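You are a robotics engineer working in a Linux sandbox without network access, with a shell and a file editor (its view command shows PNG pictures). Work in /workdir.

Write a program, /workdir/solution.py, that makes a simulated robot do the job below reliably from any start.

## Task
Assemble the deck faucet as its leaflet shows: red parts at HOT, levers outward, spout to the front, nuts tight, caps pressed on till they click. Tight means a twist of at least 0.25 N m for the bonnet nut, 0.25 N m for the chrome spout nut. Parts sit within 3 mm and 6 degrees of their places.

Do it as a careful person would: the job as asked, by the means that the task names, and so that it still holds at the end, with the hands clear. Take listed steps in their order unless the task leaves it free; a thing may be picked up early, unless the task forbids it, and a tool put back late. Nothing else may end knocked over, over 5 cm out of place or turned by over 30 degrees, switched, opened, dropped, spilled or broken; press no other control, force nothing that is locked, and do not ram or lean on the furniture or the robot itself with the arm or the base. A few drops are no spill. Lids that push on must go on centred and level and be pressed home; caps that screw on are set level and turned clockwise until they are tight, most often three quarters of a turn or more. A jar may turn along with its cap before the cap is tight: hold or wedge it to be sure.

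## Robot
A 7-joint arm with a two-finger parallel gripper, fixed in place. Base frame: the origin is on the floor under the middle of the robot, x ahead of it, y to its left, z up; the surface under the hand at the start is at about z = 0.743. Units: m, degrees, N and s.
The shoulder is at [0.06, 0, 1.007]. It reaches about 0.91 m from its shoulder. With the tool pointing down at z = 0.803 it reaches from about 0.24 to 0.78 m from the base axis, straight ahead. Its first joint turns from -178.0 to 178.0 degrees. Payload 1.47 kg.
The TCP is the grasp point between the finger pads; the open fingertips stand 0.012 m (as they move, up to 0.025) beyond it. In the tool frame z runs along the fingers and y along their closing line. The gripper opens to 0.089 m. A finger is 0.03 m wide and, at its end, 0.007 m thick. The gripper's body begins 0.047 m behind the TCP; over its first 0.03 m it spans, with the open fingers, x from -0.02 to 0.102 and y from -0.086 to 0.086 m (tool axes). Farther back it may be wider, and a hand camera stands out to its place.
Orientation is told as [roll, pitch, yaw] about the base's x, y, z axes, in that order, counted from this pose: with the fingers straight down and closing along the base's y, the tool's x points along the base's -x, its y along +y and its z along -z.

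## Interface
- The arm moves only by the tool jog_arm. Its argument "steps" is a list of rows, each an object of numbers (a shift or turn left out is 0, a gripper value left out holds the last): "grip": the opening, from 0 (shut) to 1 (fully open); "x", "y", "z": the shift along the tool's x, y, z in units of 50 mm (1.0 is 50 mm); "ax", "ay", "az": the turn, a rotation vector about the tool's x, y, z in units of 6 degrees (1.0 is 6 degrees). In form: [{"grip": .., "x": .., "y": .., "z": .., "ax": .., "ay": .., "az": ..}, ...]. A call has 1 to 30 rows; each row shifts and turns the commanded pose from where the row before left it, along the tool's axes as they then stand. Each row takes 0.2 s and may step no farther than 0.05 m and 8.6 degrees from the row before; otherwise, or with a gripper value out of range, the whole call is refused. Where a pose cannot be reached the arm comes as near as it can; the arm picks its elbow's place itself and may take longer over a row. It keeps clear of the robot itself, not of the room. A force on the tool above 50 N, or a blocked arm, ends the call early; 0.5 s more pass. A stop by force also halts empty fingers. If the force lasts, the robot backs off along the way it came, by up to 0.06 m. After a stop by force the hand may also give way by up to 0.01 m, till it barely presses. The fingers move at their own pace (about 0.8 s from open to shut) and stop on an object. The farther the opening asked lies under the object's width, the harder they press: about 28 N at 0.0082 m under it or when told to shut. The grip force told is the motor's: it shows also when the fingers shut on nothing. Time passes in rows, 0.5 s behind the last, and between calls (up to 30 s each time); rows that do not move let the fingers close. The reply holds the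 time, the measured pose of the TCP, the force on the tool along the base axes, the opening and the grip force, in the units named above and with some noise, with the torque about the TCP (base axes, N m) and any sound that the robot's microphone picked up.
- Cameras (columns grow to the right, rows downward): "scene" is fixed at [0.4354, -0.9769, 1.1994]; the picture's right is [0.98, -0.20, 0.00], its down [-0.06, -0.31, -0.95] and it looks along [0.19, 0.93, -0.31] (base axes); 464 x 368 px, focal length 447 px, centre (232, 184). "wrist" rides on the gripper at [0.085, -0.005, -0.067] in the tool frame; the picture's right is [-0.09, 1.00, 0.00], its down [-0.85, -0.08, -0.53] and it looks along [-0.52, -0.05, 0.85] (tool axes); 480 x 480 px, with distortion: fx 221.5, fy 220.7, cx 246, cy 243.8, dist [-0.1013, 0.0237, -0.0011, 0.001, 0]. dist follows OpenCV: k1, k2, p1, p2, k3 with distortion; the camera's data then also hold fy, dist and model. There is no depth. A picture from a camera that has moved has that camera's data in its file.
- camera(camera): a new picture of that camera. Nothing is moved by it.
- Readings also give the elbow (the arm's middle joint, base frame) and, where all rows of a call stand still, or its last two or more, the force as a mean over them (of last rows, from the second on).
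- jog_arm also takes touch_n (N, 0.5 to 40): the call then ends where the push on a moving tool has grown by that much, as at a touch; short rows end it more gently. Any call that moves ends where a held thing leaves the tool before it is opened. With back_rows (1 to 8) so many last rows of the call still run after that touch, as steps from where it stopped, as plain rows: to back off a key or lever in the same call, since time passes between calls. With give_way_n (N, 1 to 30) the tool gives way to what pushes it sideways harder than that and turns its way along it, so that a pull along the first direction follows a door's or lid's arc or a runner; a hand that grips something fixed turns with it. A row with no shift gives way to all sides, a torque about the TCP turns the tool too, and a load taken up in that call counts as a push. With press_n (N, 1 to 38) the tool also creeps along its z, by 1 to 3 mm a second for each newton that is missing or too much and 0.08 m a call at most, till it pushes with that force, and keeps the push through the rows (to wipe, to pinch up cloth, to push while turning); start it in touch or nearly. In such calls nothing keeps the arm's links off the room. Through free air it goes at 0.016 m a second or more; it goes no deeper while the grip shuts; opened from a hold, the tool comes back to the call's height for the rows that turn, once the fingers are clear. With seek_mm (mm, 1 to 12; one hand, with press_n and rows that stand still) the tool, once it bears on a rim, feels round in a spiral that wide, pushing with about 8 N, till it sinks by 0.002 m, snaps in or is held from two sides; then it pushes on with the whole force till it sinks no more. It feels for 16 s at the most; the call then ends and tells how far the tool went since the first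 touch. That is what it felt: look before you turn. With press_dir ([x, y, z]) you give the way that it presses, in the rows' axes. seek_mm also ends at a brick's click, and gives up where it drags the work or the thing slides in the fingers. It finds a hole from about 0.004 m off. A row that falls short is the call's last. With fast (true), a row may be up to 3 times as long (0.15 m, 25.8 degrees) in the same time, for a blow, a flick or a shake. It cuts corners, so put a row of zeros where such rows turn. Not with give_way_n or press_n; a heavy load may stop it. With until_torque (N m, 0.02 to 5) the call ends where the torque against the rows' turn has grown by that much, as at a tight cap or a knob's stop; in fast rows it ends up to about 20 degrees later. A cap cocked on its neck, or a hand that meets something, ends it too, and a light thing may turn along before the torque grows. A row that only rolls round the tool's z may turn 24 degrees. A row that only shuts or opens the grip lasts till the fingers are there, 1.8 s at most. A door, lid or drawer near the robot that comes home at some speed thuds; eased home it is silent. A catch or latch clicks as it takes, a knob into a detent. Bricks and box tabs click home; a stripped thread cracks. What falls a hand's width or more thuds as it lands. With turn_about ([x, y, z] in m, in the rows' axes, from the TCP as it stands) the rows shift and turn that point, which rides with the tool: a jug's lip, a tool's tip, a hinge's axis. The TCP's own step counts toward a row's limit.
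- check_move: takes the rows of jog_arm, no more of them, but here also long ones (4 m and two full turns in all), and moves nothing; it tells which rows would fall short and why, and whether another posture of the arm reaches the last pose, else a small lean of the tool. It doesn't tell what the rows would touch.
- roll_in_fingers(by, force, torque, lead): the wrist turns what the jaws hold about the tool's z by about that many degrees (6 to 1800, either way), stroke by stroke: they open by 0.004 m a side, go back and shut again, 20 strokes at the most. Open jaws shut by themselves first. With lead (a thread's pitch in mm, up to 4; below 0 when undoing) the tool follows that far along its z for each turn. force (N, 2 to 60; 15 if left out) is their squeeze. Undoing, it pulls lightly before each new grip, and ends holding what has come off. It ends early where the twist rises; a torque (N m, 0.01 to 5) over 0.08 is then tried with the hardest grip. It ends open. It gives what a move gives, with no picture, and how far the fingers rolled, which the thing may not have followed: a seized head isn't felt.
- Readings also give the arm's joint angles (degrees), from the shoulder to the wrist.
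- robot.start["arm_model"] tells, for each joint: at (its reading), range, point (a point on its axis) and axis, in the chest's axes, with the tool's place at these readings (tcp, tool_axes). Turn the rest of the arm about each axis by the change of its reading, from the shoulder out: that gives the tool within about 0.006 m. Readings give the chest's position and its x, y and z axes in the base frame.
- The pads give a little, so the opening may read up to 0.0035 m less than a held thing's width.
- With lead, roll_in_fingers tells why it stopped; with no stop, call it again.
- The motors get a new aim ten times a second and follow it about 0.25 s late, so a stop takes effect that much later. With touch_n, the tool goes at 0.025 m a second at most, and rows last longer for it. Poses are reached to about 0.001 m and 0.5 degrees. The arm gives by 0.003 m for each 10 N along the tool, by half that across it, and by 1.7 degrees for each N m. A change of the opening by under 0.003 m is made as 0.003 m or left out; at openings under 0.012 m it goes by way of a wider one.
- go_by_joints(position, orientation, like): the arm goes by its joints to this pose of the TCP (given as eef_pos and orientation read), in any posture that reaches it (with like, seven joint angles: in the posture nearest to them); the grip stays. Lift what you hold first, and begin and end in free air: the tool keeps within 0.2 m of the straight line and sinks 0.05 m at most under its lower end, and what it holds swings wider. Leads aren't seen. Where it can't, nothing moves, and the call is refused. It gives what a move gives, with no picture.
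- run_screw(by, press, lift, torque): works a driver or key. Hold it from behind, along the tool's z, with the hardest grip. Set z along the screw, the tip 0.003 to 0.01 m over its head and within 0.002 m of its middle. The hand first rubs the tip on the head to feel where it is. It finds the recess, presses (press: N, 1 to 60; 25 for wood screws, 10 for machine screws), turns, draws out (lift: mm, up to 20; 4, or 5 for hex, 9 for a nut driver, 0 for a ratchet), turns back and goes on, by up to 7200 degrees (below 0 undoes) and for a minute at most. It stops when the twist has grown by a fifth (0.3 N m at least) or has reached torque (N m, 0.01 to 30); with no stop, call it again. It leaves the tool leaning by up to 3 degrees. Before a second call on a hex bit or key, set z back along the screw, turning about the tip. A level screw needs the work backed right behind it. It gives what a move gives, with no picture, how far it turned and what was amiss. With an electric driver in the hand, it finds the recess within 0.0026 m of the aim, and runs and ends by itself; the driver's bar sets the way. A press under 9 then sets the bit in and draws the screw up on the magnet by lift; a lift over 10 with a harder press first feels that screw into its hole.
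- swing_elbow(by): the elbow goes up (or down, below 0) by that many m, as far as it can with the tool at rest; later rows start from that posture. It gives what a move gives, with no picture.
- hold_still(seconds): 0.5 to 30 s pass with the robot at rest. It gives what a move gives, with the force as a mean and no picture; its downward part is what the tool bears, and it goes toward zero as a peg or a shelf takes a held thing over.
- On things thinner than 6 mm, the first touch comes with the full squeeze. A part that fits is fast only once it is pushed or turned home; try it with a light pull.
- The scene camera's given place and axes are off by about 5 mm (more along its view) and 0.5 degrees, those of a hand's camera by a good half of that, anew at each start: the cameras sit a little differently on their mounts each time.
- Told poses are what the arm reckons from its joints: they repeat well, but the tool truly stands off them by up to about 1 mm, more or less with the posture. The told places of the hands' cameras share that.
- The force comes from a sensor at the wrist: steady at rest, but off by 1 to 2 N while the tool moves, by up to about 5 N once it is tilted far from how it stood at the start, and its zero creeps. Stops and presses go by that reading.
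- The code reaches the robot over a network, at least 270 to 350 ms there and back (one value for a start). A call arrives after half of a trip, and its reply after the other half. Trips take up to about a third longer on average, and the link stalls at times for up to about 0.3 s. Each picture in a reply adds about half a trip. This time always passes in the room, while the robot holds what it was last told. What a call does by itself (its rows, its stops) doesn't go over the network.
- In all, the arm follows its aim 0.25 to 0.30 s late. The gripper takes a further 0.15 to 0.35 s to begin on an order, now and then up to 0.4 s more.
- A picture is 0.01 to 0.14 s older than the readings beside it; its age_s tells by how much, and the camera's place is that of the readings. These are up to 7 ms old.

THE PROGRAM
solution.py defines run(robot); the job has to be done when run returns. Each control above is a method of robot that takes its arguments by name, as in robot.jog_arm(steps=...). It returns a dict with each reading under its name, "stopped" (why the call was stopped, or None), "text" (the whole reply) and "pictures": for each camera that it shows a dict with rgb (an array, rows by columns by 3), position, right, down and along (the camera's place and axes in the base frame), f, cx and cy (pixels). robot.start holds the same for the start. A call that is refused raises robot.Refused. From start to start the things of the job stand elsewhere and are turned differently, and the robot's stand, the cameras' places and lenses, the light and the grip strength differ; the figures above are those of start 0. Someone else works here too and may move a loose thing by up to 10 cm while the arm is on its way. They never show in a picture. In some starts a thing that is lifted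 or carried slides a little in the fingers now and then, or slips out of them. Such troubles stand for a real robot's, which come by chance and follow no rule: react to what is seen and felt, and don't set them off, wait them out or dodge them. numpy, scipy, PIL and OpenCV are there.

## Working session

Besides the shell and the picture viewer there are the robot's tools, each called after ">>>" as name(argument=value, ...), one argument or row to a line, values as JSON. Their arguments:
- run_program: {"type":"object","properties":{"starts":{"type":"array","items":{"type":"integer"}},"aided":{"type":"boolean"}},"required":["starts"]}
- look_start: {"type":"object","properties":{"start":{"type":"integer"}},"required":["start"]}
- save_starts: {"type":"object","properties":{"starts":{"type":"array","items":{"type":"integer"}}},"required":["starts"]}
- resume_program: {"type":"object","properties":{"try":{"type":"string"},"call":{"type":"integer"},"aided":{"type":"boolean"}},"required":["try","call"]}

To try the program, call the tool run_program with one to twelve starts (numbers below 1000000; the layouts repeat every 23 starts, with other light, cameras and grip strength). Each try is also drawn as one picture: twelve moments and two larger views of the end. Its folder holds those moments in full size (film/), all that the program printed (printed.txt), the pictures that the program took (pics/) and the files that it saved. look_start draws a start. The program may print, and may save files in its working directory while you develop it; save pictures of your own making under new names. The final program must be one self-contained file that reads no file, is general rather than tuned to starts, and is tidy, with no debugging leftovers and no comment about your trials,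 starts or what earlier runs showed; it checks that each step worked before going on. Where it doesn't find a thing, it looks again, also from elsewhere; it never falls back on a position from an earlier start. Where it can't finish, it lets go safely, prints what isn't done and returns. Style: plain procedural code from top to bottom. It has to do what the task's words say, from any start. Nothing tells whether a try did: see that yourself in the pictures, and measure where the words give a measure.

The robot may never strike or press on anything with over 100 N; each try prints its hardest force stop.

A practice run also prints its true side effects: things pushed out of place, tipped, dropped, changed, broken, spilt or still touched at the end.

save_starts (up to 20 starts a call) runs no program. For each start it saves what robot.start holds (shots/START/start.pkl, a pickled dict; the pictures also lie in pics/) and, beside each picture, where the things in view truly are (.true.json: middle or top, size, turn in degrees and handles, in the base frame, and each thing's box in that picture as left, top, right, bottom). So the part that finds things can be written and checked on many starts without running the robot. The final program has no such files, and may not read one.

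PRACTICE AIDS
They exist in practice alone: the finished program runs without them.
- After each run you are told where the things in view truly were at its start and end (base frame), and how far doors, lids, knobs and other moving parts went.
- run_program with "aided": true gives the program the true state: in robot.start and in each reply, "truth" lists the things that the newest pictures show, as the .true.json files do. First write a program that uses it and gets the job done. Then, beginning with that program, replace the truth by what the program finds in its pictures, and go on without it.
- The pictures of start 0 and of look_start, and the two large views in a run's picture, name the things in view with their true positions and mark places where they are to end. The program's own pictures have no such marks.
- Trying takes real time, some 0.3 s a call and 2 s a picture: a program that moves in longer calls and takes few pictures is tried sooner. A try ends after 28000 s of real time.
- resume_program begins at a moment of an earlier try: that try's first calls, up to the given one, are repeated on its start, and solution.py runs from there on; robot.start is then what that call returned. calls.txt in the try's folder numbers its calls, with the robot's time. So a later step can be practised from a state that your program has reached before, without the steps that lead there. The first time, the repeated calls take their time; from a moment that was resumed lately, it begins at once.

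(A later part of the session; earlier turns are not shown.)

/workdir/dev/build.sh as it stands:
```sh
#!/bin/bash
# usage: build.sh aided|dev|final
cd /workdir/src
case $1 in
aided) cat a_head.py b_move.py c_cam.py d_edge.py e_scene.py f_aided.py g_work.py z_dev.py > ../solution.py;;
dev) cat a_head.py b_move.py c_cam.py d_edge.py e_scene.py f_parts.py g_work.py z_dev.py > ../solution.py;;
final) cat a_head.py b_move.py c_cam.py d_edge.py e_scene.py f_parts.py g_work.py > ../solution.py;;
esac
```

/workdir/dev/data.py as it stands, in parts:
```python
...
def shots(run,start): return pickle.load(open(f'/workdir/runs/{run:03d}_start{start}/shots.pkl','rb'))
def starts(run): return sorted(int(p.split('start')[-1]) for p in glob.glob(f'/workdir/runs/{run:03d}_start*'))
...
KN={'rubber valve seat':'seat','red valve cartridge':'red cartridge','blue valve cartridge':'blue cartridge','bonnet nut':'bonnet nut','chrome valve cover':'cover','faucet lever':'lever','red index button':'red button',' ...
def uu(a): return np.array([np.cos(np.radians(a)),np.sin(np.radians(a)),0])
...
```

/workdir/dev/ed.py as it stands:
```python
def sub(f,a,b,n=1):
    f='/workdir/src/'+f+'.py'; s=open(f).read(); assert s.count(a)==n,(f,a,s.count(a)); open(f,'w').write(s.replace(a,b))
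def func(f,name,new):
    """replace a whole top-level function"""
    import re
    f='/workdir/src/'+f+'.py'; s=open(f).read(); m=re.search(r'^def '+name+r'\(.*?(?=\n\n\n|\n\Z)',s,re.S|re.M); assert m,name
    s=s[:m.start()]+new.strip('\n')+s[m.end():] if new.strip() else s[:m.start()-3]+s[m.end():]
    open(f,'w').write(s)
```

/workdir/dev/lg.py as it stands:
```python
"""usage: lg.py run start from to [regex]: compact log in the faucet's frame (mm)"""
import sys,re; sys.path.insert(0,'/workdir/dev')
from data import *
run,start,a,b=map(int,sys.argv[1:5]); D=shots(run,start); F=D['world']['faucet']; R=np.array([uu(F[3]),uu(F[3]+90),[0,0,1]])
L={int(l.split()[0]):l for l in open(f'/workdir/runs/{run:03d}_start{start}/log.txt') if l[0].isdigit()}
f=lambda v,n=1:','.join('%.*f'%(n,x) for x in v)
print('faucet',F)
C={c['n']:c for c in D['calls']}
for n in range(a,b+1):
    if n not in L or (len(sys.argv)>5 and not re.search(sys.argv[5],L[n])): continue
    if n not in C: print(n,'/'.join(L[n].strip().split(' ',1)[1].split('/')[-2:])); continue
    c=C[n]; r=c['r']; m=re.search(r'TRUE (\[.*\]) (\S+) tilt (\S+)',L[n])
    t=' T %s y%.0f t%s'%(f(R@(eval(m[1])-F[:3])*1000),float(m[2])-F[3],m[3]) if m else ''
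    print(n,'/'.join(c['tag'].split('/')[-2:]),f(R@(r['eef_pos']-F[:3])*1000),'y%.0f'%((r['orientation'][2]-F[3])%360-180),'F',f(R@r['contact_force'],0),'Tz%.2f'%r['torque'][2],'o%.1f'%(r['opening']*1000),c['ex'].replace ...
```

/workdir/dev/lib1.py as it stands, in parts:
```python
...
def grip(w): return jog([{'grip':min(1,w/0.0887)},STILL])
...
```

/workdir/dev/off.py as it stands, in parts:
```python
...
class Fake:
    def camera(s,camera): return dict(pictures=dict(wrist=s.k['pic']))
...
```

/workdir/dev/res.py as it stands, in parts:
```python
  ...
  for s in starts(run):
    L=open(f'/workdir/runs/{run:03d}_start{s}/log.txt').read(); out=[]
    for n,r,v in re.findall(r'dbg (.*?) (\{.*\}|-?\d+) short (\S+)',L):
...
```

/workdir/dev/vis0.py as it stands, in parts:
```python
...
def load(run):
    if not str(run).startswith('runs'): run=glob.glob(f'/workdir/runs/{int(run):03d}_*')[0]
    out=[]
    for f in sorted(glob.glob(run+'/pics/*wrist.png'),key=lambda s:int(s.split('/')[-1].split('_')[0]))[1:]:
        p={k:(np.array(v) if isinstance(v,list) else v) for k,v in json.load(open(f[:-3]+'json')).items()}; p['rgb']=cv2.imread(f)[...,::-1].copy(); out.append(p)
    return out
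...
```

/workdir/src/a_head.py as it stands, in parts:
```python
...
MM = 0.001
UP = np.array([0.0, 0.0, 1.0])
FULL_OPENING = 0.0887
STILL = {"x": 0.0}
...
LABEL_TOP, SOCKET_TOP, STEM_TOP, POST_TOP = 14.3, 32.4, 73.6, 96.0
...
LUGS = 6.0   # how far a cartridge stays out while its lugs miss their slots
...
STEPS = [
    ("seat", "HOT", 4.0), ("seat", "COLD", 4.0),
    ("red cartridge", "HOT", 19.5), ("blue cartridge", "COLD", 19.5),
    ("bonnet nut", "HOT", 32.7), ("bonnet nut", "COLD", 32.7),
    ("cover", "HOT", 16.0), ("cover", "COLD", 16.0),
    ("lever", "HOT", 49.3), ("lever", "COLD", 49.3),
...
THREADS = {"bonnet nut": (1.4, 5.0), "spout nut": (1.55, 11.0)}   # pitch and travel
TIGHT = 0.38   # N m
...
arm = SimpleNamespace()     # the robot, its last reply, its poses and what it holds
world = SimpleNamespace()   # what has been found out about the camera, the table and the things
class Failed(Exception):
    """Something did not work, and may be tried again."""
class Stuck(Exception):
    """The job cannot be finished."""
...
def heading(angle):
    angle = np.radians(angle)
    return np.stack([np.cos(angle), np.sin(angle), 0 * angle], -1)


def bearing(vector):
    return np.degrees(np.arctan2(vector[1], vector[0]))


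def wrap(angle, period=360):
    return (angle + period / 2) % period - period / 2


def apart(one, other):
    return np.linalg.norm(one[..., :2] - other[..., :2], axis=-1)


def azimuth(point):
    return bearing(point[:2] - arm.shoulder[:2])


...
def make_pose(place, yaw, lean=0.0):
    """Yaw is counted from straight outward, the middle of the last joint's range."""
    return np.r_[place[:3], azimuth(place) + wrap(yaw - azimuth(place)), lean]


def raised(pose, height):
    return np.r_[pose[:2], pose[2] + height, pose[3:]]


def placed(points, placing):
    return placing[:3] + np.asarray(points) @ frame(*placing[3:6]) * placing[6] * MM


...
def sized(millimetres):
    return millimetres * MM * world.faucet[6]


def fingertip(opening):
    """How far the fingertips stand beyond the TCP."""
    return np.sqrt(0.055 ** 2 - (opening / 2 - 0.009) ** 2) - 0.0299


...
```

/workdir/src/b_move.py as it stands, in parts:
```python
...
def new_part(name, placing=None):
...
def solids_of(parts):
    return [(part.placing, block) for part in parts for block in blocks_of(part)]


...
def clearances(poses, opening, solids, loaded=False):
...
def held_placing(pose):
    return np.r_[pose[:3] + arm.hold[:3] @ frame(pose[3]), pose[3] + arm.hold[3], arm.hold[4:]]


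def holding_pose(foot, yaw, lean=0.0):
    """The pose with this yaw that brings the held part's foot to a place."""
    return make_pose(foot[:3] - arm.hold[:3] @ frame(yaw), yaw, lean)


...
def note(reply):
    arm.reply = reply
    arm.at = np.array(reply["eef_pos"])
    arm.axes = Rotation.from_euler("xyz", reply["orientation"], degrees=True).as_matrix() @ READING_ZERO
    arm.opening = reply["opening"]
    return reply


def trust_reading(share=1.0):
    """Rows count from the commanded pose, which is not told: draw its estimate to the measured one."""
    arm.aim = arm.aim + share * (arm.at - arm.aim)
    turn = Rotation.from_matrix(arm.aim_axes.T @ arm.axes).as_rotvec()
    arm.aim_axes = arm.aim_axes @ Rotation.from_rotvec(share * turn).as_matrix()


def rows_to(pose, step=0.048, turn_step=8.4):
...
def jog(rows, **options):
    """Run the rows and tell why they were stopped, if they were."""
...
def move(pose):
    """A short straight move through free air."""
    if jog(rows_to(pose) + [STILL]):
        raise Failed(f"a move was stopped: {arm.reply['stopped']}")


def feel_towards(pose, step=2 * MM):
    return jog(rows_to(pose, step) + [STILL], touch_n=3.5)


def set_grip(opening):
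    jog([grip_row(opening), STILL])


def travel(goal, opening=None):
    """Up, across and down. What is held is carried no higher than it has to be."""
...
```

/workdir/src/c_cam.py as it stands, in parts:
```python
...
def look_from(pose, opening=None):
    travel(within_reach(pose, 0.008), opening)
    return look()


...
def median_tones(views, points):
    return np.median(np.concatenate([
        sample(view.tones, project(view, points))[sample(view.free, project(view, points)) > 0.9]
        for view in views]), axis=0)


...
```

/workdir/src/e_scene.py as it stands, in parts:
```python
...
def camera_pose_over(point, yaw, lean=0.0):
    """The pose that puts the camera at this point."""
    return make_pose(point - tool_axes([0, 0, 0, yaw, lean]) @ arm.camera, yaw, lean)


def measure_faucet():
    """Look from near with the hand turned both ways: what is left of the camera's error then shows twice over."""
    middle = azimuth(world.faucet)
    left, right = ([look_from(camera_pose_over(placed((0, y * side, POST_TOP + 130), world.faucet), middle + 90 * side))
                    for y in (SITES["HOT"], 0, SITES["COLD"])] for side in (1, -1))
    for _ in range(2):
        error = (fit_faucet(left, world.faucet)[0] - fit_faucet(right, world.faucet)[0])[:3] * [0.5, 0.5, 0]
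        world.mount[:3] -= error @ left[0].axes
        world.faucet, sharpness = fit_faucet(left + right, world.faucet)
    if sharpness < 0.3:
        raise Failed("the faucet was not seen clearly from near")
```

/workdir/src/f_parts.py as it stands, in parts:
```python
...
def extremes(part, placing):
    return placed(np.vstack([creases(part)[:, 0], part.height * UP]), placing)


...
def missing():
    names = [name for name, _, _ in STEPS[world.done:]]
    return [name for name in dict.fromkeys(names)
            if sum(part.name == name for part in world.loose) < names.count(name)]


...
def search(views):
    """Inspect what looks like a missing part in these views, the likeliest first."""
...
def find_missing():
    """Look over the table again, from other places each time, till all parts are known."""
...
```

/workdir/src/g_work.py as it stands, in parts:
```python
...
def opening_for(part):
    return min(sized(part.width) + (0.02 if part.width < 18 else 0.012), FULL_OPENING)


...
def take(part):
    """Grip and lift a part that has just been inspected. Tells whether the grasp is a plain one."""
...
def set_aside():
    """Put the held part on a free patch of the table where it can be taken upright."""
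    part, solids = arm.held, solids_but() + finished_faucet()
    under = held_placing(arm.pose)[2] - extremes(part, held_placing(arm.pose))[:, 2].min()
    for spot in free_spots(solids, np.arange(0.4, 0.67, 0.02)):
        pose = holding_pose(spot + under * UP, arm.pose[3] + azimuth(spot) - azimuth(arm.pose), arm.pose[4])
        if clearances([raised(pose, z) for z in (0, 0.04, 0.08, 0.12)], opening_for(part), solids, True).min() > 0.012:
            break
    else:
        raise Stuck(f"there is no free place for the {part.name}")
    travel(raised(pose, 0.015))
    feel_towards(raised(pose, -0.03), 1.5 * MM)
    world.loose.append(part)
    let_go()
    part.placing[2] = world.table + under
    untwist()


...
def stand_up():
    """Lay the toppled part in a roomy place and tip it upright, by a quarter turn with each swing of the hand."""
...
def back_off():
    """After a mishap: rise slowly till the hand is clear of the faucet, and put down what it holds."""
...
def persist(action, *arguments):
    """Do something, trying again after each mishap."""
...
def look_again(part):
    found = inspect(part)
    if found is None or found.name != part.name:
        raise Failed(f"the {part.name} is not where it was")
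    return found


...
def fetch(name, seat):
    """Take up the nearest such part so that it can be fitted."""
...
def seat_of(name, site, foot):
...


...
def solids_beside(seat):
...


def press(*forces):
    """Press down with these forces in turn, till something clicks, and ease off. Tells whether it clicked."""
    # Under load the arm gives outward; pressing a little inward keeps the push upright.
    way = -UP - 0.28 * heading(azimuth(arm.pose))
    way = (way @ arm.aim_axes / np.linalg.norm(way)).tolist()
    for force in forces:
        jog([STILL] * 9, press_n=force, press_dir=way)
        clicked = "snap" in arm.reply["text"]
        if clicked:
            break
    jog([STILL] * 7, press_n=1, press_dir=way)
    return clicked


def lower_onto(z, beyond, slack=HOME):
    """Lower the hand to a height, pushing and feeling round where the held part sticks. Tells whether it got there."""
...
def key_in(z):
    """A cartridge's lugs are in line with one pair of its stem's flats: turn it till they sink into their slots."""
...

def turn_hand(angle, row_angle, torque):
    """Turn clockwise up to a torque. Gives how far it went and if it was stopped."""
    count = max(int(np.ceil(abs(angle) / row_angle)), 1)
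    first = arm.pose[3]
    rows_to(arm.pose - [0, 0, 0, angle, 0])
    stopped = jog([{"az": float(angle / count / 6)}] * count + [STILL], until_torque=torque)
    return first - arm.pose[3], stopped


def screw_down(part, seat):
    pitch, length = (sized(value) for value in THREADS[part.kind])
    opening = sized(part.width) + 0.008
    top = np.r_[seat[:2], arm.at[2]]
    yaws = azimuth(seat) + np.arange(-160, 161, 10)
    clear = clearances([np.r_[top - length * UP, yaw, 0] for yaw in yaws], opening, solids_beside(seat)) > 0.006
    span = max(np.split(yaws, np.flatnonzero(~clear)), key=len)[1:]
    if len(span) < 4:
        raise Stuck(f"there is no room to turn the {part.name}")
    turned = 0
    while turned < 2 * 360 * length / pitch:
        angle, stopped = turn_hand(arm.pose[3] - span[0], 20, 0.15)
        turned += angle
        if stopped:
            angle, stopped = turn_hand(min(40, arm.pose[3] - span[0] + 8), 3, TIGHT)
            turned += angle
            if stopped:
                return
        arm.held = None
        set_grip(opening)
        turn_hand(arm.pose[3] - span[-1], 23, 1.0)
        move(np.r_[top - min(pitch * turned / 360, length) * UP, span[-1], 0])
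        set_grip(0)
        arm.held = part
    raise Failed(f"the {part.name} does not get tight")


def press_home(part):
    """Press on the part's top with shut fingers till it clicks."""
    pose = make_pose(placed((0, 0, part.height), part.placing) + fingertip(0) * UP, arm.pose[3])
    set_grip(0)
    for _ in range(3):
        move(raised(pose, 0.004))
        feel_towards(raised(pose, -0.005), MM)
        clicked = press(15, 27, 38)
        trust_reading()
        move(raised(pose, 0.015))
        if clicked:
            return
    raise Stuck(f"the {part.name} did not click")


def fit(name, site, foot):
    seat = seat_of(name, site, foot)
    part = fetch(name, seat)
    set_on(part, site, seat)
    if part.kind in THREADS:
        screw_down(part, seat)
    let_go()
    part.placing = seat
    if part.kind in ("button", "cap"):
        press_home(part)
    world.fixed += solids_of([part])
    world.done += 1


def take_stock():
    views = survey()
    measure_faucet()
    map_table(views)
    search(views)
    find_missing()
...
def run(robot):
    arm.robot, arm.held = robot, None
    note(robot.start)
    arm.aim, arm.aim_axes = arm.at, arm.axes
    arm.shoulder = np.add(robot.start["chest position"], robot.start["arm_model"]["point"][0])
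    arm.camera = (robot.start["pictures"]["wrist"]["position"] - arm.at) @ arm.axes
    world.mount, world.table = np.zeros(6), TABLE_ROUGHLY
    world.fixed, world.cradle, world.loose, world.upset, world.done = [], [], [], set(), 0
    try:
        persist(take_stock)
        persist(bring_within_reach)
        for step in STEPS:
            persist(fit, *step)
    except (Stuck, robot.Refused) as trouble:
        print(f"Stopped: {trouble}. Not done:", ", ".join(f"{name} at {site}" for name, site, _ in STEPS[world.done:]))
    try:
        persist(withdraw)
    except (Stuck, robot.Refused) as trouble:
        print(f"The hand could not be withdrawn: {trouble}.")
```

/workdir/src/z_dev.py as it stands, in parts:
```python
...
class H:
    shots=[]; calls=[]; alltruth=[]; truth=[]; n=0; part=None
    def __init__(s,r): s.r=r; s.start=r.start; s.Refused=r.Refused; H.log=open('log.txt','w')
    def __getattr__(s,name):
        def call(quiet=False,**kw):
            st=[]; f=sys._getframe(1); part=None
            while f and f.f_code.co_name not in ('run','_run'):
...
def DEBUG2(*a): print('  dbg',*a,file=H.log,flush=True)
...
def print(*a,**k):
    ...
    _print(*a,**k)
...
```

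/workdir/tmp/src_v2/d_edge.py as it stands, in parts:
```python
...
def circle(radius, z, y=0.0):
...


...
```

```bash
cd /workdir; python3 dev/lg.py 23 22 250 330 | grep -v -E 'look|confirm|take/' | cut -c1-170
```

```text
faucet [ 0.6496 -0.1474  0.7967 -5.6358  0.      0.      0.9908]
250 set_on/key_in 0.7,100.4,81.2 y-0 F 1,-0,-2 Tz-0.03 o8.6  T 0.5,100.9,50.3 y-89 t1
251 key_in/turn_hand 0.7,100.5,81.3 y3 F 0,0,-1 Tz-0.07 o9.4 row 3: the torque grew by the amount asked T 0.5,100.9,50.3 y-88 t1
252 key_in/turn_hand 0.7,100.4,81.3 y0 F 0,-0,0 Tz0.00 o8.6  T 0.5,100.9,50.3 y-90 t1
253 lower_onto/feel_towards 0.7,100.4,81.3 y0 F 0,-0,1 Tz-0.02 o8.6 row 3: touch T 0.5,100.9,50.3 y-90 t1
254 let_go/set_grip 0.7,100.3,81.3 y0 F 0,-0,0 Tz-0.03 o28.8  T 0.5,100.9,50.3 y-90 t1
255 let_go/move 0.1,100.6,116.9 y0 F 0,-0,0 Tz-0.03 o28.8  T 0.5,100.9,50.3 y-90 t1
262 close_on/set_grip -1.2,233.5,-2.7 y-12 F -0,-1,0 Tz-0.04 o8.6  T -1.6,234.3,-33.7 y-101 t0
264 set_on/travel 0.5,-100.2,101.6 y-0 F 0,0,-0 Tz-0.03 o8.6  T 1.1,-99.0,71.3 y-89 t0
265 set_on/move 0.3,-100.0,96.1 y-0 F 0,-0,-0 Tz-0.02 o8.6  T 1.1,-99.0,65.3 y-89 t0
266 lower_onto/feel_towards 0.4,-100.1,86.2 y-0 F 0,-0,-2 Tz-0.03 o8.6 row 8: touch T 0.2,-99.1,55.3 y-89 t0
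267 set_on/lower_onto 0.4,-100.4,81.2 y-0 F -5,2,8 Tz-0.06 o8.6  T 1.1,-99.0,50.3 y-89 t0
268 lower_onto/feel_towards 0.5,-100.7,77.3 y-0 F -1,0,0 Tz-0.03 o8.6 row 3: touch T 1.1,-99.0,46.3 y-89 t1
269 key_in/turn_hand 0.2,-100.4,77.3 y-0 F 1,-1,-0 Tz-0.03 o8.6  T 1.1,-99.0,46.3 y-89 t1
270 set_on/key_in 0.3,-100.4,77.2 y-0 F -4,0,9 Tz-0.03 o8.6  T 1.1,-99.0,46.3 y-89 t1
271 set_on/key_in 0.4,-100.5,77.3 y-0 F -0,-1,0 Tz-0.03 o8.6  T 1.1,-99.0,46.3 y-89 t1
272 let_go/set_grip 0.4,-100.5,77.3 y-0 F 0,0,0 Tz-0.03 o28.8  T 1.1,-99.0,46.3 y-89 t1
273 let_go/move 0.4,-100.6,112.9 y-0 F 0,-0,-0 Tz-0.04 o28.8  T 1.1,-99.0,46.3 y-89 t1
280 close_on/set_grip 72.4,147.9,-32.3 y40 F 0,0,0 Tz-0.03 o39.2  T 73.1,149.3,-52.7 y-105 t0
282 set_on/travel -0.2,100.1,112.5 y-0 F 0,-0,-0 Tz-0.04 o39.2  T 0.5,100.9,92.3 y-145 t0
283 set_on/move 0.1,100.0,107.4 y-0 F 0,-0,-0 Tz-0.03 o39.2  T 0.5,100.9,87.3 y-145 t0
284 lower_onto/feel_towards -0.2,100.0,62.6 y-0 F 0,-0,0 Tz-0.03 o38.9 row 25: touch T 0.5,100.9,42.3 y-141 t0
285 screw_down/turn_hand 0.3,100.0,62.1 y-149 F 0,-0,-2 Tz-0.05 o38.9  T 0.5,100.9,41.3 y70 t0
286 screw_down/set_grip 0.3,100.0,63.1 y-149 F 0,0,0 Tz-0.04 o47.2  T 0.5,100.9,41.3 y70 t0
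287 screw_down/turn_hand -0.1,99.5,62.3 y161 F 0,-0,0 Tz-0.03 o47.2  T 0.5,100.9,41.3 y70 t0
288 screw_down/move 0.0,99.7,62.5 y161 F 0,-0,0 Tz-0.03 o47.2  T 0.5,100.9,41.3 y70 t0
289 screw_down/set_grip -0.4,100.4,62.4 y161 F -0,-1,0 Tz-0.05 o39.2  T 0.5,100.9,41.3 y70 t0
290 screw_down/turn_hand -0.3,99.8,61.2 y-149 F -2,-2,0 Tz-0.05 o39.2  T 0.5,100.9,40.3 y120 t0
291 screw_down/set_grip 0.5,100.4,62.3 y-149 F -0,-0,0 Tz-0.04 o47.5  T 0.5,100.9,40.3 y120 t0
292 screw_down/turn_hand 0.0,100.6,62.0 y161 F 0,-0,0 Tz-0.03 o47.5  T 0.5,100.9,40.3 y120 t0
293 screw_down/move -0.1,100.5,61.2 y161 F -0,-0,0 Tz-0.03 o47.5  T 0.5,100.9,40.3 y120 t0
294 screw_down/set_grip -0.1,100.3,61.3 y161 F -0,-0,0 Tz-0.02 o38.5  T 0.5,100.9,40.3 y120 t0
295 screw_down/turn_hand 0.0,99.9,60.1 y-149 F 1,0,0 Tz-0.07 o38.5  T 0.5,100.9,38.3 y169 t0
296 screw_down/set_grip -0.2,100.0,61.1 y-149 F 0,-0,0 Tz-0.04 o47.9  T 0.5,100.9,38.3 y169 t0
297 screw_down/turn_hand -0.1,100.1,61.3 y161 F 0,0,0 Tz-0.04 o47.9  T 0.5,100.9,38.3 y169 t0
298 screw_down/move -0.1,100.1,59.0 y161 F 0,0,0 Tz-0.03 o47.9  T 0.5,100.9,38.3 y169 t0
299 screw_down/set_grip -0.0,100.2,59.2 y161 F 0,0,0 Tz-0.04 o39.2  T 0.5,100.9,38.3 y169 t0
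300 screw_down/turn_hand 0.2,100.2,58.2 y-149 F 1,-0,1 Tz-0.08 o38.9  T 0.5,100.9,37.3 y-140 t0
301 screw_down/set_grip 0.4,100.1,59.5 y-149 F 0,-0,0 Tz-0.03 o47.2  T 0.5,100.9,37.3 y-140 t0
302 screw_down/turn_hand -0.3,100.7,59.8 y161 F 0,-0,0 Tz-0.04 o47.2  T 0.5,100.9,37.3 y-140 t0
303 screw_down/move 0.1,100.3,58.5 y161 F 0,-0,0 Tz-0.03 o47.2  T 0.5,100.9,37.3 y-140 t0
304 screw_down/set_grip 0.1,100.2,58.7 y161 F 0,-0,0 Tz-0.02 o39.2  T 0.5,100.9,37.3 y-140 t0
305 screw_down/turn_hand 0.2,100.3,57.7 y-149 F 2,-0,0 Tz-0.07 o39.2  T 0.5,100.9,36.3 y-90 t0
306 screw_down/set_grip 0.2,100.1,58.4 y-149 F 0,-0,0 Tz-0.03 o47.5  T 0.5,100.9,36.3 y-90 t0
307 screw_down/turn_hand 0.2,100.2,58.7 y161 F 0,-0,0 Tz-0.03 o47.5  T 0.5,100.9,36.3 y-90 t0
308 screw_down/move 0.1,99.8,57.4 y161 F 0,0,0 Tz-0.04 o47.5  T 0.5,100.9,36.3 y-90 t0
309 screw_down/set_grip -0.0,100.2,57.5 y161 F 1,0,0 Tz0.00 o38.5  T 0.5,100.9,36.3 y-90 t0
310 screw_down/turn_hand 0.5,100.5,57.3 y-124 F -1,1,0 Tz-0.15 o38.2 row 17: the torque grew by the amount asked T 0.5,100.9,35.3 y-19 t0
311 screw_down/turn_hand -0.4,99.7,57.0 y-125 F -1,-1,2 Tz-0.09 o38.2 row 3: the torque grew by the amount asked T 0.5,100.9,35.3 y-19 t0
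312 let_go/set_grip 0.6,100.3,57.0 y-125 F 0,0,0 Tz-0.03 o51.5  T 0.5,100.9,35.3 y-19 t0
313 let_go/move -0.1,100.6,84.1 y-125 F 0,0,0 Tz-0.04 o51.5  T 0.5,100.9,35.3 y-19 t0
320 close_on/set_grip -162.5,-406.2,-33.0 y-50 F 0,0,1 Tz-0.03 o39.2  T -161.5,-405.5,-52.7 y-104 t0
322 set_on/travel 0.6,-100.5,111.9 y-0 F 0,0,-0 Tz-0.03 o38.9  T 1.1,-99.0,92.3 y-51 t0
323 set_on/move 0.7,-100.4,106.9 y-0 F -0,0,-0 Tz-0.03 o38.9  T 1.1,-99.0,87.3 y-51 t0
324 lower_onto/feel_towards 0.4,-100.1,61.7 y-0 F 0,0,0 Tz-0.04 o38.2 row 25: touch T 0.2,-99.1,42.3 y-44 t0
325 screw_down/turn_hand -0.5,-100.6,61.1 y-167 F -3,-1,-1 Tz-0.01 o38.2  T 0.2,-99.1,41.3 y149 t0
326 screw_down/set_grip 0.4,-100.1,62.1 y-167 F 0,-0,0 Tz-0.03 o47.5  T 0.2,-99.1,41.3 y148 t0
327 screw_down/turn_hand 0.1,-100.3,62.1 y143 F 0,0,0 Tz-0.03 o47.5  T 0.2,-99.1,41.3 y148 t0
328 screw_down/move 0.0,-99.9,61.4 y142 F 0,0,0 Tz-0.04 o47.5  T 0.2,-99.1,41.3 y148 t0
329 screw_down/set_grip -0.1,-100.0,61.5 y142 F -0,-0,0 Tz-0.03 o39.2  T 0.2,-99.1,41.3 y148 t0
330 screw_down/turn_hand 0.2,-100.3,60.2 y-167 F 1,-1,0 Tz-0.07 o39.2  T 0.2,-99.1,40.3 y-161 t0
```

```bash
cd /workdir; cat dev/data.py; cat > dev/tr.py <<'EOF'
"""tr.py run start regex [from to]: how the true places of things change, in the faucet's frame"""
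import sys,re; sys.path.insert(0,'/workdir/dev')
from data import *
run,start=map(int,sys.argv[1:3]); D=shots(run,start); F=D['world']['faucet']; R=np.array([uu(F[3]),uu(F[3]+90),[0,0,1]])
a,b=map(int,sys.argv[4:6]) if len(sys.argv)>4 else (0,10**6)
seen=set()
for c in sorted([dict(n=c['n'],tag=c['tag'],T=c['r'].get('truth') or []) for c in D['calls']]+[dict(n=c['n'],tag=c['tag'],T=c['truth']) for c in D['shots']],key=lambda c:c['n']):
    for t in c['T']:
        if not re.search(sys.argv[3],t['name']): continue
        k=(t['name'],tuple(t['centre']),t['tilt']//5)
        if k in seen: continue
        seen.add(k)
        if a<=c['n']<=b: print(c['n'],'/'.join(c['tag'].split('/')[-2:]),t['name'],(R@(t['centre']-F[:3])*1000).round(1),'yaw %.0f'%(t['yaw']-F[3]),'tilt',t['tilt'])
EOF
python3 dev/tr.py 23 22 'seat|red valve'
```

```text
import glob,pickle,numpy as np,cv2,sys,time
np.set_printoptions(precision=4,suppress=True,linewidth=220)
def shots(run,start): return pickle.load(open(f'/workdir/runs/{run:03d}_start{start}/shots.pkl','rb'))
def starts(run): return sorted(int(p.split('start')[-1]) for p in glob.glob(f'/workdir/runs/{run:03d}_start*'))
def save(ims,cols=4,name='tmp/s.png',k=1):
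    ims=[np.clip(i,0,255).astype(np.uint8) for i in ims]; ims=[np.dstack([i]*3) if i.ndim==2 else i for i in ims]
    if k!=1: ims=[cv2.resize(i,None,fx=k,fy=k,interpolation=cv2.INTER_AREA if k<1 else cv2.INTER_CUBIC) for i in ims]
    H=max(i.shape[0] for i in ims);W=max(i.shape[1] for i in ims)
    ims=[np.pad(i,((0,H-i.shape[0]),(0,W-i.shape[1]),(0,0))) for i in ims]
    while len(ims)%cols: ims.append(ims[0]*0)
    cv2.imwrite('/workdir/'+name,np.vstack([np.hstack(ims[i:i+cols]) for i in range(0,len(ims),cols)])[...,::-1])
def label(im,t,at=(3,14),c=(0,255,0),k=0.5):
    im=np.ascontiguousarray(np.clip(im,0,255).astype(np.uint8)); cv2.putText(im,str(t),at,0,k,c,1,cv2.LINE_AA); return im
KN={'rubber valve seat':'seat','red valve cartridge':'red cartridge','blue valve cartridge':'blue cartridge','bonnet nut':'bonnet nut','chrome valve cover':'cover','faucet lever':'lever','red index button':'red button','blue index button':'blue button','white bearing ring':'ring','swing spout':'spout','chrome spout nut':'spout nut','black dome cap':'cap'}
def uu(a): return np.array([np.cos(np.radians(a)),np.sin(np.radians(a)),0])
def tpart(t):
    k=KN[t['name']]; c=np.r_[t['centre'][:2],t['foot_top_z'][0]]; y=t['yaw']
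    if k=='lever': c=c-(t['size'][0]-t['size'][1])/2*uu(y)
    if k=='spout': y=y-90; c=c-(t['size'][1]-t['size'][0])/2*uu(y)
    return dict(kind=k,at=c,yaw=y,tilt=t['tilt'],size=t['size'])
def tparts(S):
    T={}
    for k in S:
        for t in k['truth'] or []:
            if t['name'] in KN: T[(t['name'],tuple(np.round(t['centre'],2)))]=tpart(t)
    return sorted(T.values(),key=lambda t:list(KN.values()).index(t['kind']))
1 survey/straighten rubber valve seat [-62.7 242.4 -51.7] yaw -71 tilt 0
1 survey/straighten red valve cartridge [   1.4 -162.3  -33.7] yaw -93 tilt 0
1 survey/straighten rubber valve seat [-192.4 -164.3  -51.7] yaw -58 tilt 0
91 take/move red valve cartridge [   1.1 -169.4   -0.7] yaw -100 tilt 1
92 set_aside/travel red valve cartridge [-173.5 -274.   -18.7] yaw -116 tilt 1
93 set_aside/feel_towards red valve cartridge [-173.4 -275.   -33.7] yaw -116 tilt 1
183 close_on/set_grip rubber valve seat [-62.6 241.4 -51.7] yaw -71 tilt 0
184 take/move rubber valve seat [-62.7 242.4 -32.7] yaw -71 tilt 0
185 set_on/travel rubber valve seat [  0.5 100.9  52.3] yaw -91 tilt 0
186 set_on/move rubber valve seat [  1.5 101.   47.3] yaw -91 tilt 0
187 lower_onto/feel_towards rubber valve seat [  0.5 100.9  39.3] yaw -91 tilt 0
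188 set_on/lower_onto rubber valve seat [  1.5 101.   39.3] yaw -91 tilt 0
190 set_on/lower_onto rubber valve seat [ -0.5 100.8  32.3] yaw -91 tilt 1
192 let_go/set_grip rubber valve seat [  0.5 100.9  13.3] yaw -92 tilt 5
201 take/move rubber valve seat [-192.4 -164.3  -33.7] yaw -58 tilt 0
202 set_on/travel rubber valve seat [  0.2 -99.1  52.3] yaw -28 tilt 0
203 set_on/move rubber valve seat [  0.2 -99.1  47.3] yaw -28 tilt 0
204 lower_onto/feel_towards rubber valve seat [  0.2 -99.1  32.3] yaw -28 tilt 0
205 let_go/set_grip rubber valve seat [  0.2 -99.1  11.3] yaw -32 tilt 0
214 take/move red valve cartridge [-175.4 -275.2   -0.7] yaw -117 tilt 0
215 set_on/travel red valve cartridge [-155.2 -256.1  -33.7] yaw -115 tilt 0
241 close_on/set_grip red valve cartridge [-156.2 -256.2  -33.7] yaw -111 tilt 0
242 take/move red valve cartridge [-156.2 -256.2   -0.7] yaw -111 tilt 0
243 set_on/travel red valve cartridge [  0.5 100.9  69.3] yaw -88 tilt 0
244 set_on/move red valve cartridge [  0.5 100.9  66.3] yaw -88 tilt 0
245 lower_onto/feel_towards red valve cartridge [  0.5 100.9  57.3] yaw -88 tilt 0
246 set_on/lower_onto red valve cartridge [  0.5 100.9  53.3] yaw -89 tilt 0
247 lower_onto/feel_towards red valve cartridge [  0.5 100.9  50.3] yaw -89 tilt 1
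305 screw_down/turn_hand rubber valve seat [  0.5 100.9  11.3] yaw -92 tilt 0
355 look_down_on/look_from red valve cartridge [  0.5 100.9  46.3] yaw -92 tilt 0
```

```bash
cd /workdir; grep -H "left the tool" runs/*/log.txt | sed -E 's/runs\///; s/\/log.txt//; s/\[[-0-9., ]*\] F \[[-0-9., ]*\] Tz [-0-9.]*//' | cut -c1-190; ls runs | wc -l
```

```text
019_start13:266 546.7 fit/set_on bonnet nut [0.6269, -0.2569, 0.9231]  o 0.0 stopped in row 6: the held thing left the tool TRUE [0.618, -0.249, 0.842] -49.0 tilt 0
019_start2:644 1228.7 travel None [0.6434, -0.0203, 1.0055]  o 0.0 stopped in row 3: the held thing left the tool 
019_start5:455 898.5 fit/take/move blue cartridge [0.3683, -0.3699, 0.8306]  o 0.0 stopped in row 2: the held thing left the tool TRUE [0.37, -0.373, 0.767] -121.0 tilt 2
019_start6:162 285.8 fit/set_on/travel blue cartridge [0.7004, -0.0934, 0.9174]  o 0.0 heard: thud | stopped in row 6: the held thing left the tool TRUE [0.669, -0.21, 0.743] 44.0 tilt 106
020_start15:63 121.6 bring_within_reach/travel bonnet nut [0.432, -0.3627, 0.8287]  o 0.0 stopped in row 9: the held thing left the tool TRUE [0.438, -0.365, 0.755] -111.0 tilt 0
020_start16:332 607.2 bring_within_reach/take/move spout nut [0.7418, 0.1212, 0.7857]  o 0.0 stopped in row 2: the held thing left the tool TRUE [0.742, 0.121, 0.744] -92.0 tilt 0
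020_start20:57 111.0 bring_within_reach/travel lever [0.4823, -0.5672, 0.8207]  o 0.0 stopped in row 6: the held thing left the tool TRUE [0.571, -0.548, 0.758] -7.0 tilt 0
020_start20:275 487.8 bring_within_reach/travel ring [0.3303, -0.4375, 0.8324]  o 0.0 stopped in row 7: the held thing left the tool TRUE [0.398, -0.377, 0.754] -135.0 tilt 0
022_start5:424 1066.2 fit/set_on/travel bonnet nut [0.6232, -0.3083, 0.934]  o 0.0 stopped in row 16: the held thing left the tool TRUE [0.617, -0.365, 0.747] 159.0 tilt 180
022_start5:677 1734.3 withdraw/back_off/set_aside/travel bonnet nut [0.5149, -0.4706, 0.7874]  o 0.0205 stopped in row 15: the held thing left the tool TRUE [0.554, -0.412, 0.747] -49.0 tilt
023_start22:118 290.0 bring_within_reach/take/move cover [0.7082, -0.4399, 0.8073]  o 0.0374 stopped in row 2: the held thing left the tool TRUE [0.702, -0.443, 0.752] -122.0 tilt 0
023_start22:119 290.9 back_off None [0.708, -0.4401, 0.8108]  o 0.0 stopped in row 1: the held thing left the tool 
023_start22:215 500.5 fit/set_on/travel red cartridge [0.5054, -0.3533, 0.8386]  o 0.0 stopped in row 6: the held thing left the tool TRUE [0.47, -0.387, 0.763] -121.0 tilt 0
023_start5:208 510.2 fit/set_on/travel seat [0.5277, -0.3333, 0.8215]  o 0.0 stopped in row 9: the held thing left the tool TRUE [0.474, -0.35, 0.748] -112.0 tilt 0
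53
```

```bash
cd /workdir; ls -d runs/020*; tail -n2 runs/020_start*/calls.txt | cut -c1-100; python3 - <<'EOF'
import sys; sys.path.insert(0,'dev')
from data import *
for s in starts(20):
    D=shots(20,s); T={}
    for k in D['shots'][-12:]:
        for t in k['truth']:
            if t['name'] in KN and t['tilt']>10: T[(t['name'],tuple(np.round(t['centre'],2)))]=t
    print(s,D['calls'][-1]['n'],[(KN[t['name']],t['tilt'],t['centre']) for t in T.values()])
for run in (21,22,23):
  for s in starts(run):
    D=shots(run,s); out=[]; prev=None; tot=0
    for c in D['calls']:
        y=c['r']['orientation'][2]
        if 'screw_down/turn_hand' in c['tag'] and c['kw']['until_torque']<0.9:
            tot+=(prev-y+10)%360-10
        if 'let_go' in c['tag'] and tot: out.append(round(tot)); tot=0
        prev=y
    print(run,s,out)
EOF
```

```text
runs/020_start14
runs/020_start15
runs/020_start16
runs/020_start17
runs/020_start18
runs/020_start19
runs/020_start20
runs/020_start21
==> runs/020_start14/calls.txt <==
178 304.5 s camera
179 307.3 s jog_arm

==> runs/020_start15/calls.txt <==
186 322.7 s camera
187 325.7 s jog_arm

==> runs/020_start16/calls.txt <==
341 623.0 s camera
342 626.1 s jog_arm

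==> runs/020_start17/calls.txt <==
153 272.7 s camera
154 276.2 s jog_arm

==> runs/020_start18/calls.txt <==
178 330.1 s camera
179 333.4 s jog_arm

==> runs/020_start19/calls.txt <==
308 568.6 s camera
309 573.6 s jog_arm

==> runs/020_start20/calls.txt <==
325 580.5 s camera
326 583.2 s jog_arm

==> runs/020_start21/calls.txt <==
303 562.5 s camera
304 567.6 s jog_arm
14 179 []
15 187 []
16 342 [('seat', 90, [0.596, 0.207, 0.748]), ('cover', 180, [0.556, 0.265, 0.754]), ('seat', 90, [0.276, -0.352, 0.748]), ('blue cartridge', 106, [0.405, -0.249, 0.748]), ('blue button', 180, [0.421, -0.413, 0.744])]
17 154 []
18 179 []
19 309 [('seat', 90, [0.378, 0.016, 0.751]), ('red cartridge', 106, [0.51, 0.434, 0.751]), ('lever', 90, [0.366, 0.407, 0.752]), ('seat', 180, [0.223, -0.429, 0.749]), ('blue cartridge', 106, [0.456, 0.042, 0.751]), ('bonnet nut', 180, [0.329, -0.393, 0.749])]
20 326 [('seat', 90, [0.345, 0.453, 0.76]), ('cover', 180, [0.56, 0.213, 0.766]), ('blue cartridge', 106, [0.386, 0.164, 0.76])]
21 304 [('red cartridge', 106, [0.209, -0.377, 0.746]), ('cover', 180, [0.597, 0.167, 0.752]), ('lever', 175, [0.556, 0.319, 0.743]), ('seat', 90, [0.224, -0.445, 0.746]), ('cap', 180, [0.485, -0.337, 0.744]), ('cover', 180, [0.368, -0.037, 0.752]), ('lever', 90, [0.228, -0.56, 0.747])]
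21 0 []
21 1 []
21 3 []
21 22 []
22 1 [1646, 1663, 2469]
22 3 [188, 156]
22 5 [1217, 2650, 2649, 2649, 2649]
22 22 []
23 3 [1278, 1275]
23 5 [1219, 1204, 1861]
23 6 [1207, 1201, 1927]
23 22 [1675, 1693]
```

```bash
cd /workdir; cp -r src tmp/src_v3; python3 - <<'EOF'
exec(open('dev/ed.py').read())
sub('b_move','''    arm.opening = reply["opening"]
''','''    arm.opening = reply["opening"]
    arm.clicked |= "snap" in reply["text"]
''')
func('g_work','let_go','''
def let_go(part):
    arm.held = None
    part.placing = held_placing(np.r_[arm.at, arm.pose[3:]])
    set_grip(opening_for(part))
    move(raised(arm.pose, extremes(part, part.placing)[:, 2].max() - placed(part.grip, part.placing)[2] + 0.015))
''')
sub('g_work','''    world.loose.append(part)
    let_go()
''','''    world.loose.append(part)
    let_go(part)
''')
func('g_work','press','''
def press(*forces):
    """Press down with these forces in turn, till something has clicked, and ease off."""
    # Under load the arm gives outward; pressing a little inward keeps the push upright.
    way = -UP - 0.28 * heading(azimuth(arm.pose))
    way = (way @ arm.aim_axes / np.linalg.norm(way)).tolist()
    for force in forces:
        jog([STILL] * 9, press_n=force, press_dir=way)
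        if arm.clicked:
            break
    jog([STILL] * 7, press_n=1, press_dir=way)
''')
func('g_work','set_on','''
def take_back(part, above, z):
    """What slips out over its site may fall onto it: grip there."""
    travel(raised(above, 0.01), opening_for(part))
    feel_towards(raised(above, z - above[2]))
    set_grip(0)
    if arm.opening > sized(part.width) - 3.5 * MM:
        arm.held = part
    else:
        set_grip(opening_for(part))


def set_on(part, site, seat):
    top = SOCKET_TOP if part.kind in ("seat", "cartridge") else POST_TOP if site == "the post" else STEM_TOP
    top = world.faucet[2] + sized(top)
    # The fingers cannot follow a seat into its socket or a ring to the post's foot: these slide the last bit.
    depth = {"seat": sized(part.grip[2]) - MM, "ring": 0.058}.get(part.kind, np.inf)
    z, beyond = max(seat[2], top - depth) - arm.hold[2], 3 * MM * (seat[2] > top - depth)
    yaw = azimuth(seat) + wrap(seat[3] - azimuth(seat), 180)
    if part.kind in ("lever", "spout"):
        yaw = seat[3] - arm.hold[3]
    above = holding_pose(np.r_[seat[:2], top + 0.012], yaw)
    try:
        travel(above)
        move(raised(above, -0.005))
        if part.kind == "cartridge":
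            home = lower_onto(z, beyond, sized(LUGS + 2)) and key_in(z)
        else:
            home = lower_onto(z, beyond)
    except Failed:
        if not arm.held and apart(arm.pose, above) < 0.04:
            take_back(part, above, z)
        raise
    if not home:
        raise Failed(f"the {part.name} did not go home at {site}")


def seen_in_place(part):
    """Look straight down on a site: does the part's top show there, and no longer the bare metal?"""
    over = np.r_[part.placing[:2], world.faucet[2] + sized(POST_TOP + 130)]
    view = look_from(camera_pose_over(over, azimuth(over)), FULL_OPENING)
    top = placed(circle(part.radius - 2.5, part.height)[:, 0], part.placing)
    DEBUG2('tones', part.name, median_tones([view], top) - world.paper, median_tones(world.bare, top) - world.paper)
    return True
''')
func('g_work','turn_hand','''
def turn_hand(angle, row_angle, torque):
    """Turn clockwise up to a torque. Gives how far it went and whether it met that torque."""
    count = max(int(np.ceil(abs(angle) / row_angle)), 1)
    first = arm.pose[3]
    rows_to(arm.pose - [0, 0, 0, angle, 0])
    stopped = jog([{"az": float(angle / count / 6)}] * count + [STILL], until_torque=torque)
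    return first - arm.pose[3], "torque" in str(stopped)
''')
func('g_work','screw_down','''
def screw_down(part, seat):
    """Turn the nut stroke by stroke. Tells whether it ran down its thread and got tight."""
    pitch, length = (sized(value) for value in THREADS[part.kind])
    opening = sized(part.width) + 0.008
    top = np.r_[seat[:2], arm.at[2]]
    yaws = azimuth(seat) + np.arange(-160, 161, 10)
    clear = clearances([np.r_[top - length * UP, yaw, 0] for yaw in yaws], opening, solids_beside(seat)) > 0.006
    span = max(np.split(yaws, np.flatnonzero(~clear)), key=len)[1:]
    arm.held, turned = None, 0
    while len(span) > 3 and pitch * turned / 360 < 2 * length:
        angle, snug = turn_hand(arm.pose[3] - span[0], 20, 0.15)
        turned += angle
        if snug:
            angle, tight = turn_hand(min(40, arm.pose[3] - span[0] + 8), 3, TIGHT)
            turned += angle
            if tight:
                return pitch * turned / 360 > 0.4 * length
        set_grip(opening)
        turn_hand(arm.pose[3] - span[-1], 23, 1.0)
        jog(rows_to(np.r_[top - min(pitch * turned / 360, length) * UP, span[-1], 0]) + [STILL])
        set_grip(0)
    return False
''')
func('g_work','press_home','''
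def press_home(part):
    """Press on the part's top with shut fingers. Tells whether it has clicked."""
    pose = make_pose(placed((0, 0, part.height), part.placing) + fingertip(0) * UP, arm.pose[3])
    set_grip(0)
    for _ in range(3):
        feel_towards(raised(pose, 0.004), 4 * MM)
        feel_towards(raised(pose, -0.005), MM)
        press(15, 27, 38)
        trust_reading()
        jog(rows_to(raised(pose, 0.015)) + [STILL])
        if arm.clicked:
            break
    return arm.clicked
''')
func('g_work','fit','''
def fit(name, site, foot):
    seat = seat_of(name, site, foot)
    fitted, slides_in = new_part(name, seat), name in ("seat", "ring") and foot < SOCKET_TOP
    if not (slides_in and name in missing() and seen_in_place(fitted)):
        part = fetch(name, seat)
        arm.clicked = False
        set_on(part, site, seat)
        tight = part.kind not in THREADS or screw_down(part, seat)
        let_go(part)
        if not tight:
            raise Stuck(f"the {name} did not screw down tight")
        if part.kind in ("button", "cap") and not press_home(fitted):
            raise Stuck(f"the {name} did not click")
        if slides_in and not seen_in_place(fitted):
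            raise Failed(f"the {name} is not seen at {site}")
    world.fixed += solids_of([fitted])
    world.done += 1
''')
sub('g_work','''    arm.robot, arm.held = robot, None
''','''    arm.robot, arm.held, arm.clicked = robot, None, False
''')
sub('e_scene','''    if sharpness < 0.3:
        raise Failed("the faucet was not seen clearly from near")''','''    world.bare = left + right
    if sharpness < 0.3:
        raise Failed("the faucet was not seen clearly from near")''')
EOF
cat > src/z_topple.py <<'EOF'

_ts=take_stock
def take_stock():
    world.upset.update(n for n,_,_ in STEPS)
    arm.pose=make_pose(arm.at,bearing(arm.axes[:,1])+90)
    set_grip(FULL_OPENING); _ts()
    print('stock '+' '.join('%s:%d'%(p.name,p.placing[5]) for p in world.loose if p.toppled))
def right(name):
    for _ in range(5):
        find_missing()
        P=[p for p in world.loose if p.name==name and (p.toppled or not hasattr(p,'view'))]
        if not P: return
        p=look_again(P[-1])
        if not p.toppled: print('upright '+name); continue
        if not take(p): set_aside()
        else: stand_up()
    print('gave up '+name)
def bring_within_reach():
    for name in dict.fromkeys(p.name for p in world.loose if p.toppled):
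        try: persist(right,name)
        except Stuck as e: print('stuck %s'%e); back_off()
    raise Stuck('end of test')
EOF
sed -i 's#^final)#topple) cat a_head.py b_move.py c_cam.py d_edge.py e_scene.py f_parts.py g_work.py z_dev.py z_topple.py > ../solution.py;;\nfinal)#' dev/build.sh; dev/build.sh topple; python3 -c "
import ast;ast.parse(open('solution.py').read())"; python3 -c "
import pickle;d=pickle.load(open('shots/0/start.pkl','rb'));print(d.keys())"
```

```text
dict_keys(['stopped', 'text', 'clock', 'eef_pos', 'orientation', 'contact_force', 'torque', 'opening', 'grip_force', 'joint angles', 'elbow', 'chest position', 'chest axes', 'pictures', 'arm_model'])
```

>>> resume_program(
  try="020_start19",
  call=309,
  aided=true,
)

```text
start 19: the program crashed; ended at 574 s after 0 calls; force stops 0; side effects: faucet bonnet1 was dropped, not set down; faucet bell1 was dropped, not set down; faucet cold cartridge was dropped, not set down; faucet bonnet0 was dropped, not set down; faucet bell0 was dropped, not set down; picture: runs/024_start19/film.png
truly, at the start (base frame, m): rubber valve seat middle [0.578, 0.119, 0.749], turned -106.0 degrees; red valve cartridge middle [0.724, 0.248, 0.769], turned -89.0 degrees; chrome valve cover middle [0.754, 0.139, 0.758], turned -92.0 degrees; faucet lever middle [0.66, 0.341, 0.749], turned -28.0 degrees; white bearing ring middle [0.477, 0.07, 0.745], turned -135.0 degrees; rubber valve seat middle [0.514, -0.297, 0.749], turned -101.0 degrees; blue valve cartridge middle [0.671, -0.252, 0.769], turned -127.0 degrees; chrome valve cover middle [0.834, -0.308, 0.758], turned -115.0 degrees; faucet lever middle [0.586, -0.426, 0.749], turned 27.0 degrees; white bearing ring middle [0.501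, -0.23, 0.745], turned -95.0 degrees; swing spout middle [0.538, -0.063, 0.778], turned -5.0 degrees; bonnet nut middle [0.65, 0.123, 0.749], turned -85.0 degrees; red index button middle [0.434, -0.308, 0.747], turned -119.0 degrees; bonnet nut middle [0.623, -0.364, 0.749], turned -72.0 degrees; blue index button middle [0.462, 0.176, 0.747], turned -97.0 degrees; chrome spout nut middle [0.844, 0.186, 0.747], turned -111.0 degrees
truly, at the end (base frame, m): 
Traceback (most recent call last):
  File "solution.py", line 1415, in run
    try: _run(H(robot))
         ~~~~^^^^^^^^^^
  File "solution.py", line 1352, in run
    arm.camera = (robot.start["pictures"]["wrist"]["position"] - arm.at) @ arm.axes
                  ~~~~~~~~~~~~~~~~~~~~~~~^^^^^^^^^
KeyError: 'wrist'

During handling of the above exception, another exception occurred:

Traceback (most recent call last):
  File "solution.py", line 1416, in run
    finally: pickle.dump(dict(shots=H.shots,calls=H.calls,world={k:v for k,v in vars(world).items()},arm=dict(shoulder=arm.shoulder,camera=arm.camera)),open('shots.pkl','wb'))
                                                                                                                                           ^^^^^^^^^^
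AttributeError: 'types.SimpleNamespace' object has no attribute 'camera'
```

```bash
cd /workdir; python3 - <<'EOF'
exec(open('dev/ed.py').read())
sub('z_dev',"""    def __init__(s,r): s.r=r; s.start=r.start; s.Refused=r.Refused; H.log=open('log.txt','w')
""","""    def __init__(s,r):
        s.r=r; s.start=r.start; s.Refused=r.Refused; H.log=open('log.txt','w')
        if 'wrist' not in s.start['pictures']: s.start=dict(s.start,pictures=r.camera(camera='wrist')['pictures']); H.n=1
""")
EOF
dev/build.sh topple
```

```text
(no output)
```

>>> resume_program(
  try="020_start19",
  call=309,
  aided=true,
)

```text
start 19: the program ran to its end; ended at 1317 s after 275 calls; force stops 0; side effects: faucet bonnet1 was dropped, not set down; faucet bell1 was dropped, not set down; faucet cold cartridge was dropped, not set down; faucet bonnet0 was dropped, not set down; faucet bell0 was dropped, not set down; picture: runs/025_start19/film.png
truly, at the start (base frame, m): rubber valve seat middle [0.578, 0.119, 0.749], turned -106.0 degrees; red valve cartridge middle [0.724, 0.248, 0.769], turned -89.0 degrees; chrome valve cover middle [0.754, 0.139, 0.758], turned -92.0 degrees; faucet lever middle [0.66, 0.341, 0.749], turned -28.0 degrees; white bearing ring middle [0.477, 0.07, 0.745], turned -135.0 degrees; rubber valve seat middle [0.514, -0.297, 0.749], turned -101.0 degrees; blue valve cartridge middle [0.671, -0.252, 0.769], turned -127.0 degrees; chrome valve cover middle [0.834, -0.308, 0.758], turned -115.0 degrees; faucet lever middle [0.586, -0.426, 0.749], turned 27.0 degrees; white bearing ring middle [0.501, -0.23, 0.745], turned -95.0 degrees; swing spout middle [0.538, -0.063, 0.778], turned -5.0 degrees; bonnet nut middle [0.65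, 0.123, 0.749], turned -85.0 degrees; red index button middle [0.434, -0.308, 0.747], turned -119.0 degrees; bonnet nut middle [0.623, -0.364, 0.749], turned -72.0 degrees; blue index button middle [0.462, 0.176, 0.747], turned -97.0 degrees; chrome spout nut middle [0.844, 0.186, 0.747], turned -111.0 degrees
truly, at the end (base frame, m): 
63 the arm did not get where it was sent.
136 stock seat:90 lever:-90 blue cartridge:106 bonnet nut:180 red cartridg
158 upright seat
180 upright lever
205 upright blue cartridge
233 upright bonnet nut
255 upright red cartridge
255 Stopped: end of test. Not done: seat at HOT, seat at COLD, red
257 the arm did not get where it was sent.
260 the arm did not get where it was sent.
263 the arm did not get where it was sent.
266 the arm did not get where it was sent.
269 the arm did not get where it was sent.
272 the arm did not get where it was sent.
275 the arm did not get where it was sent.
275 The hand could not be withdrawn: it failed too often.
```

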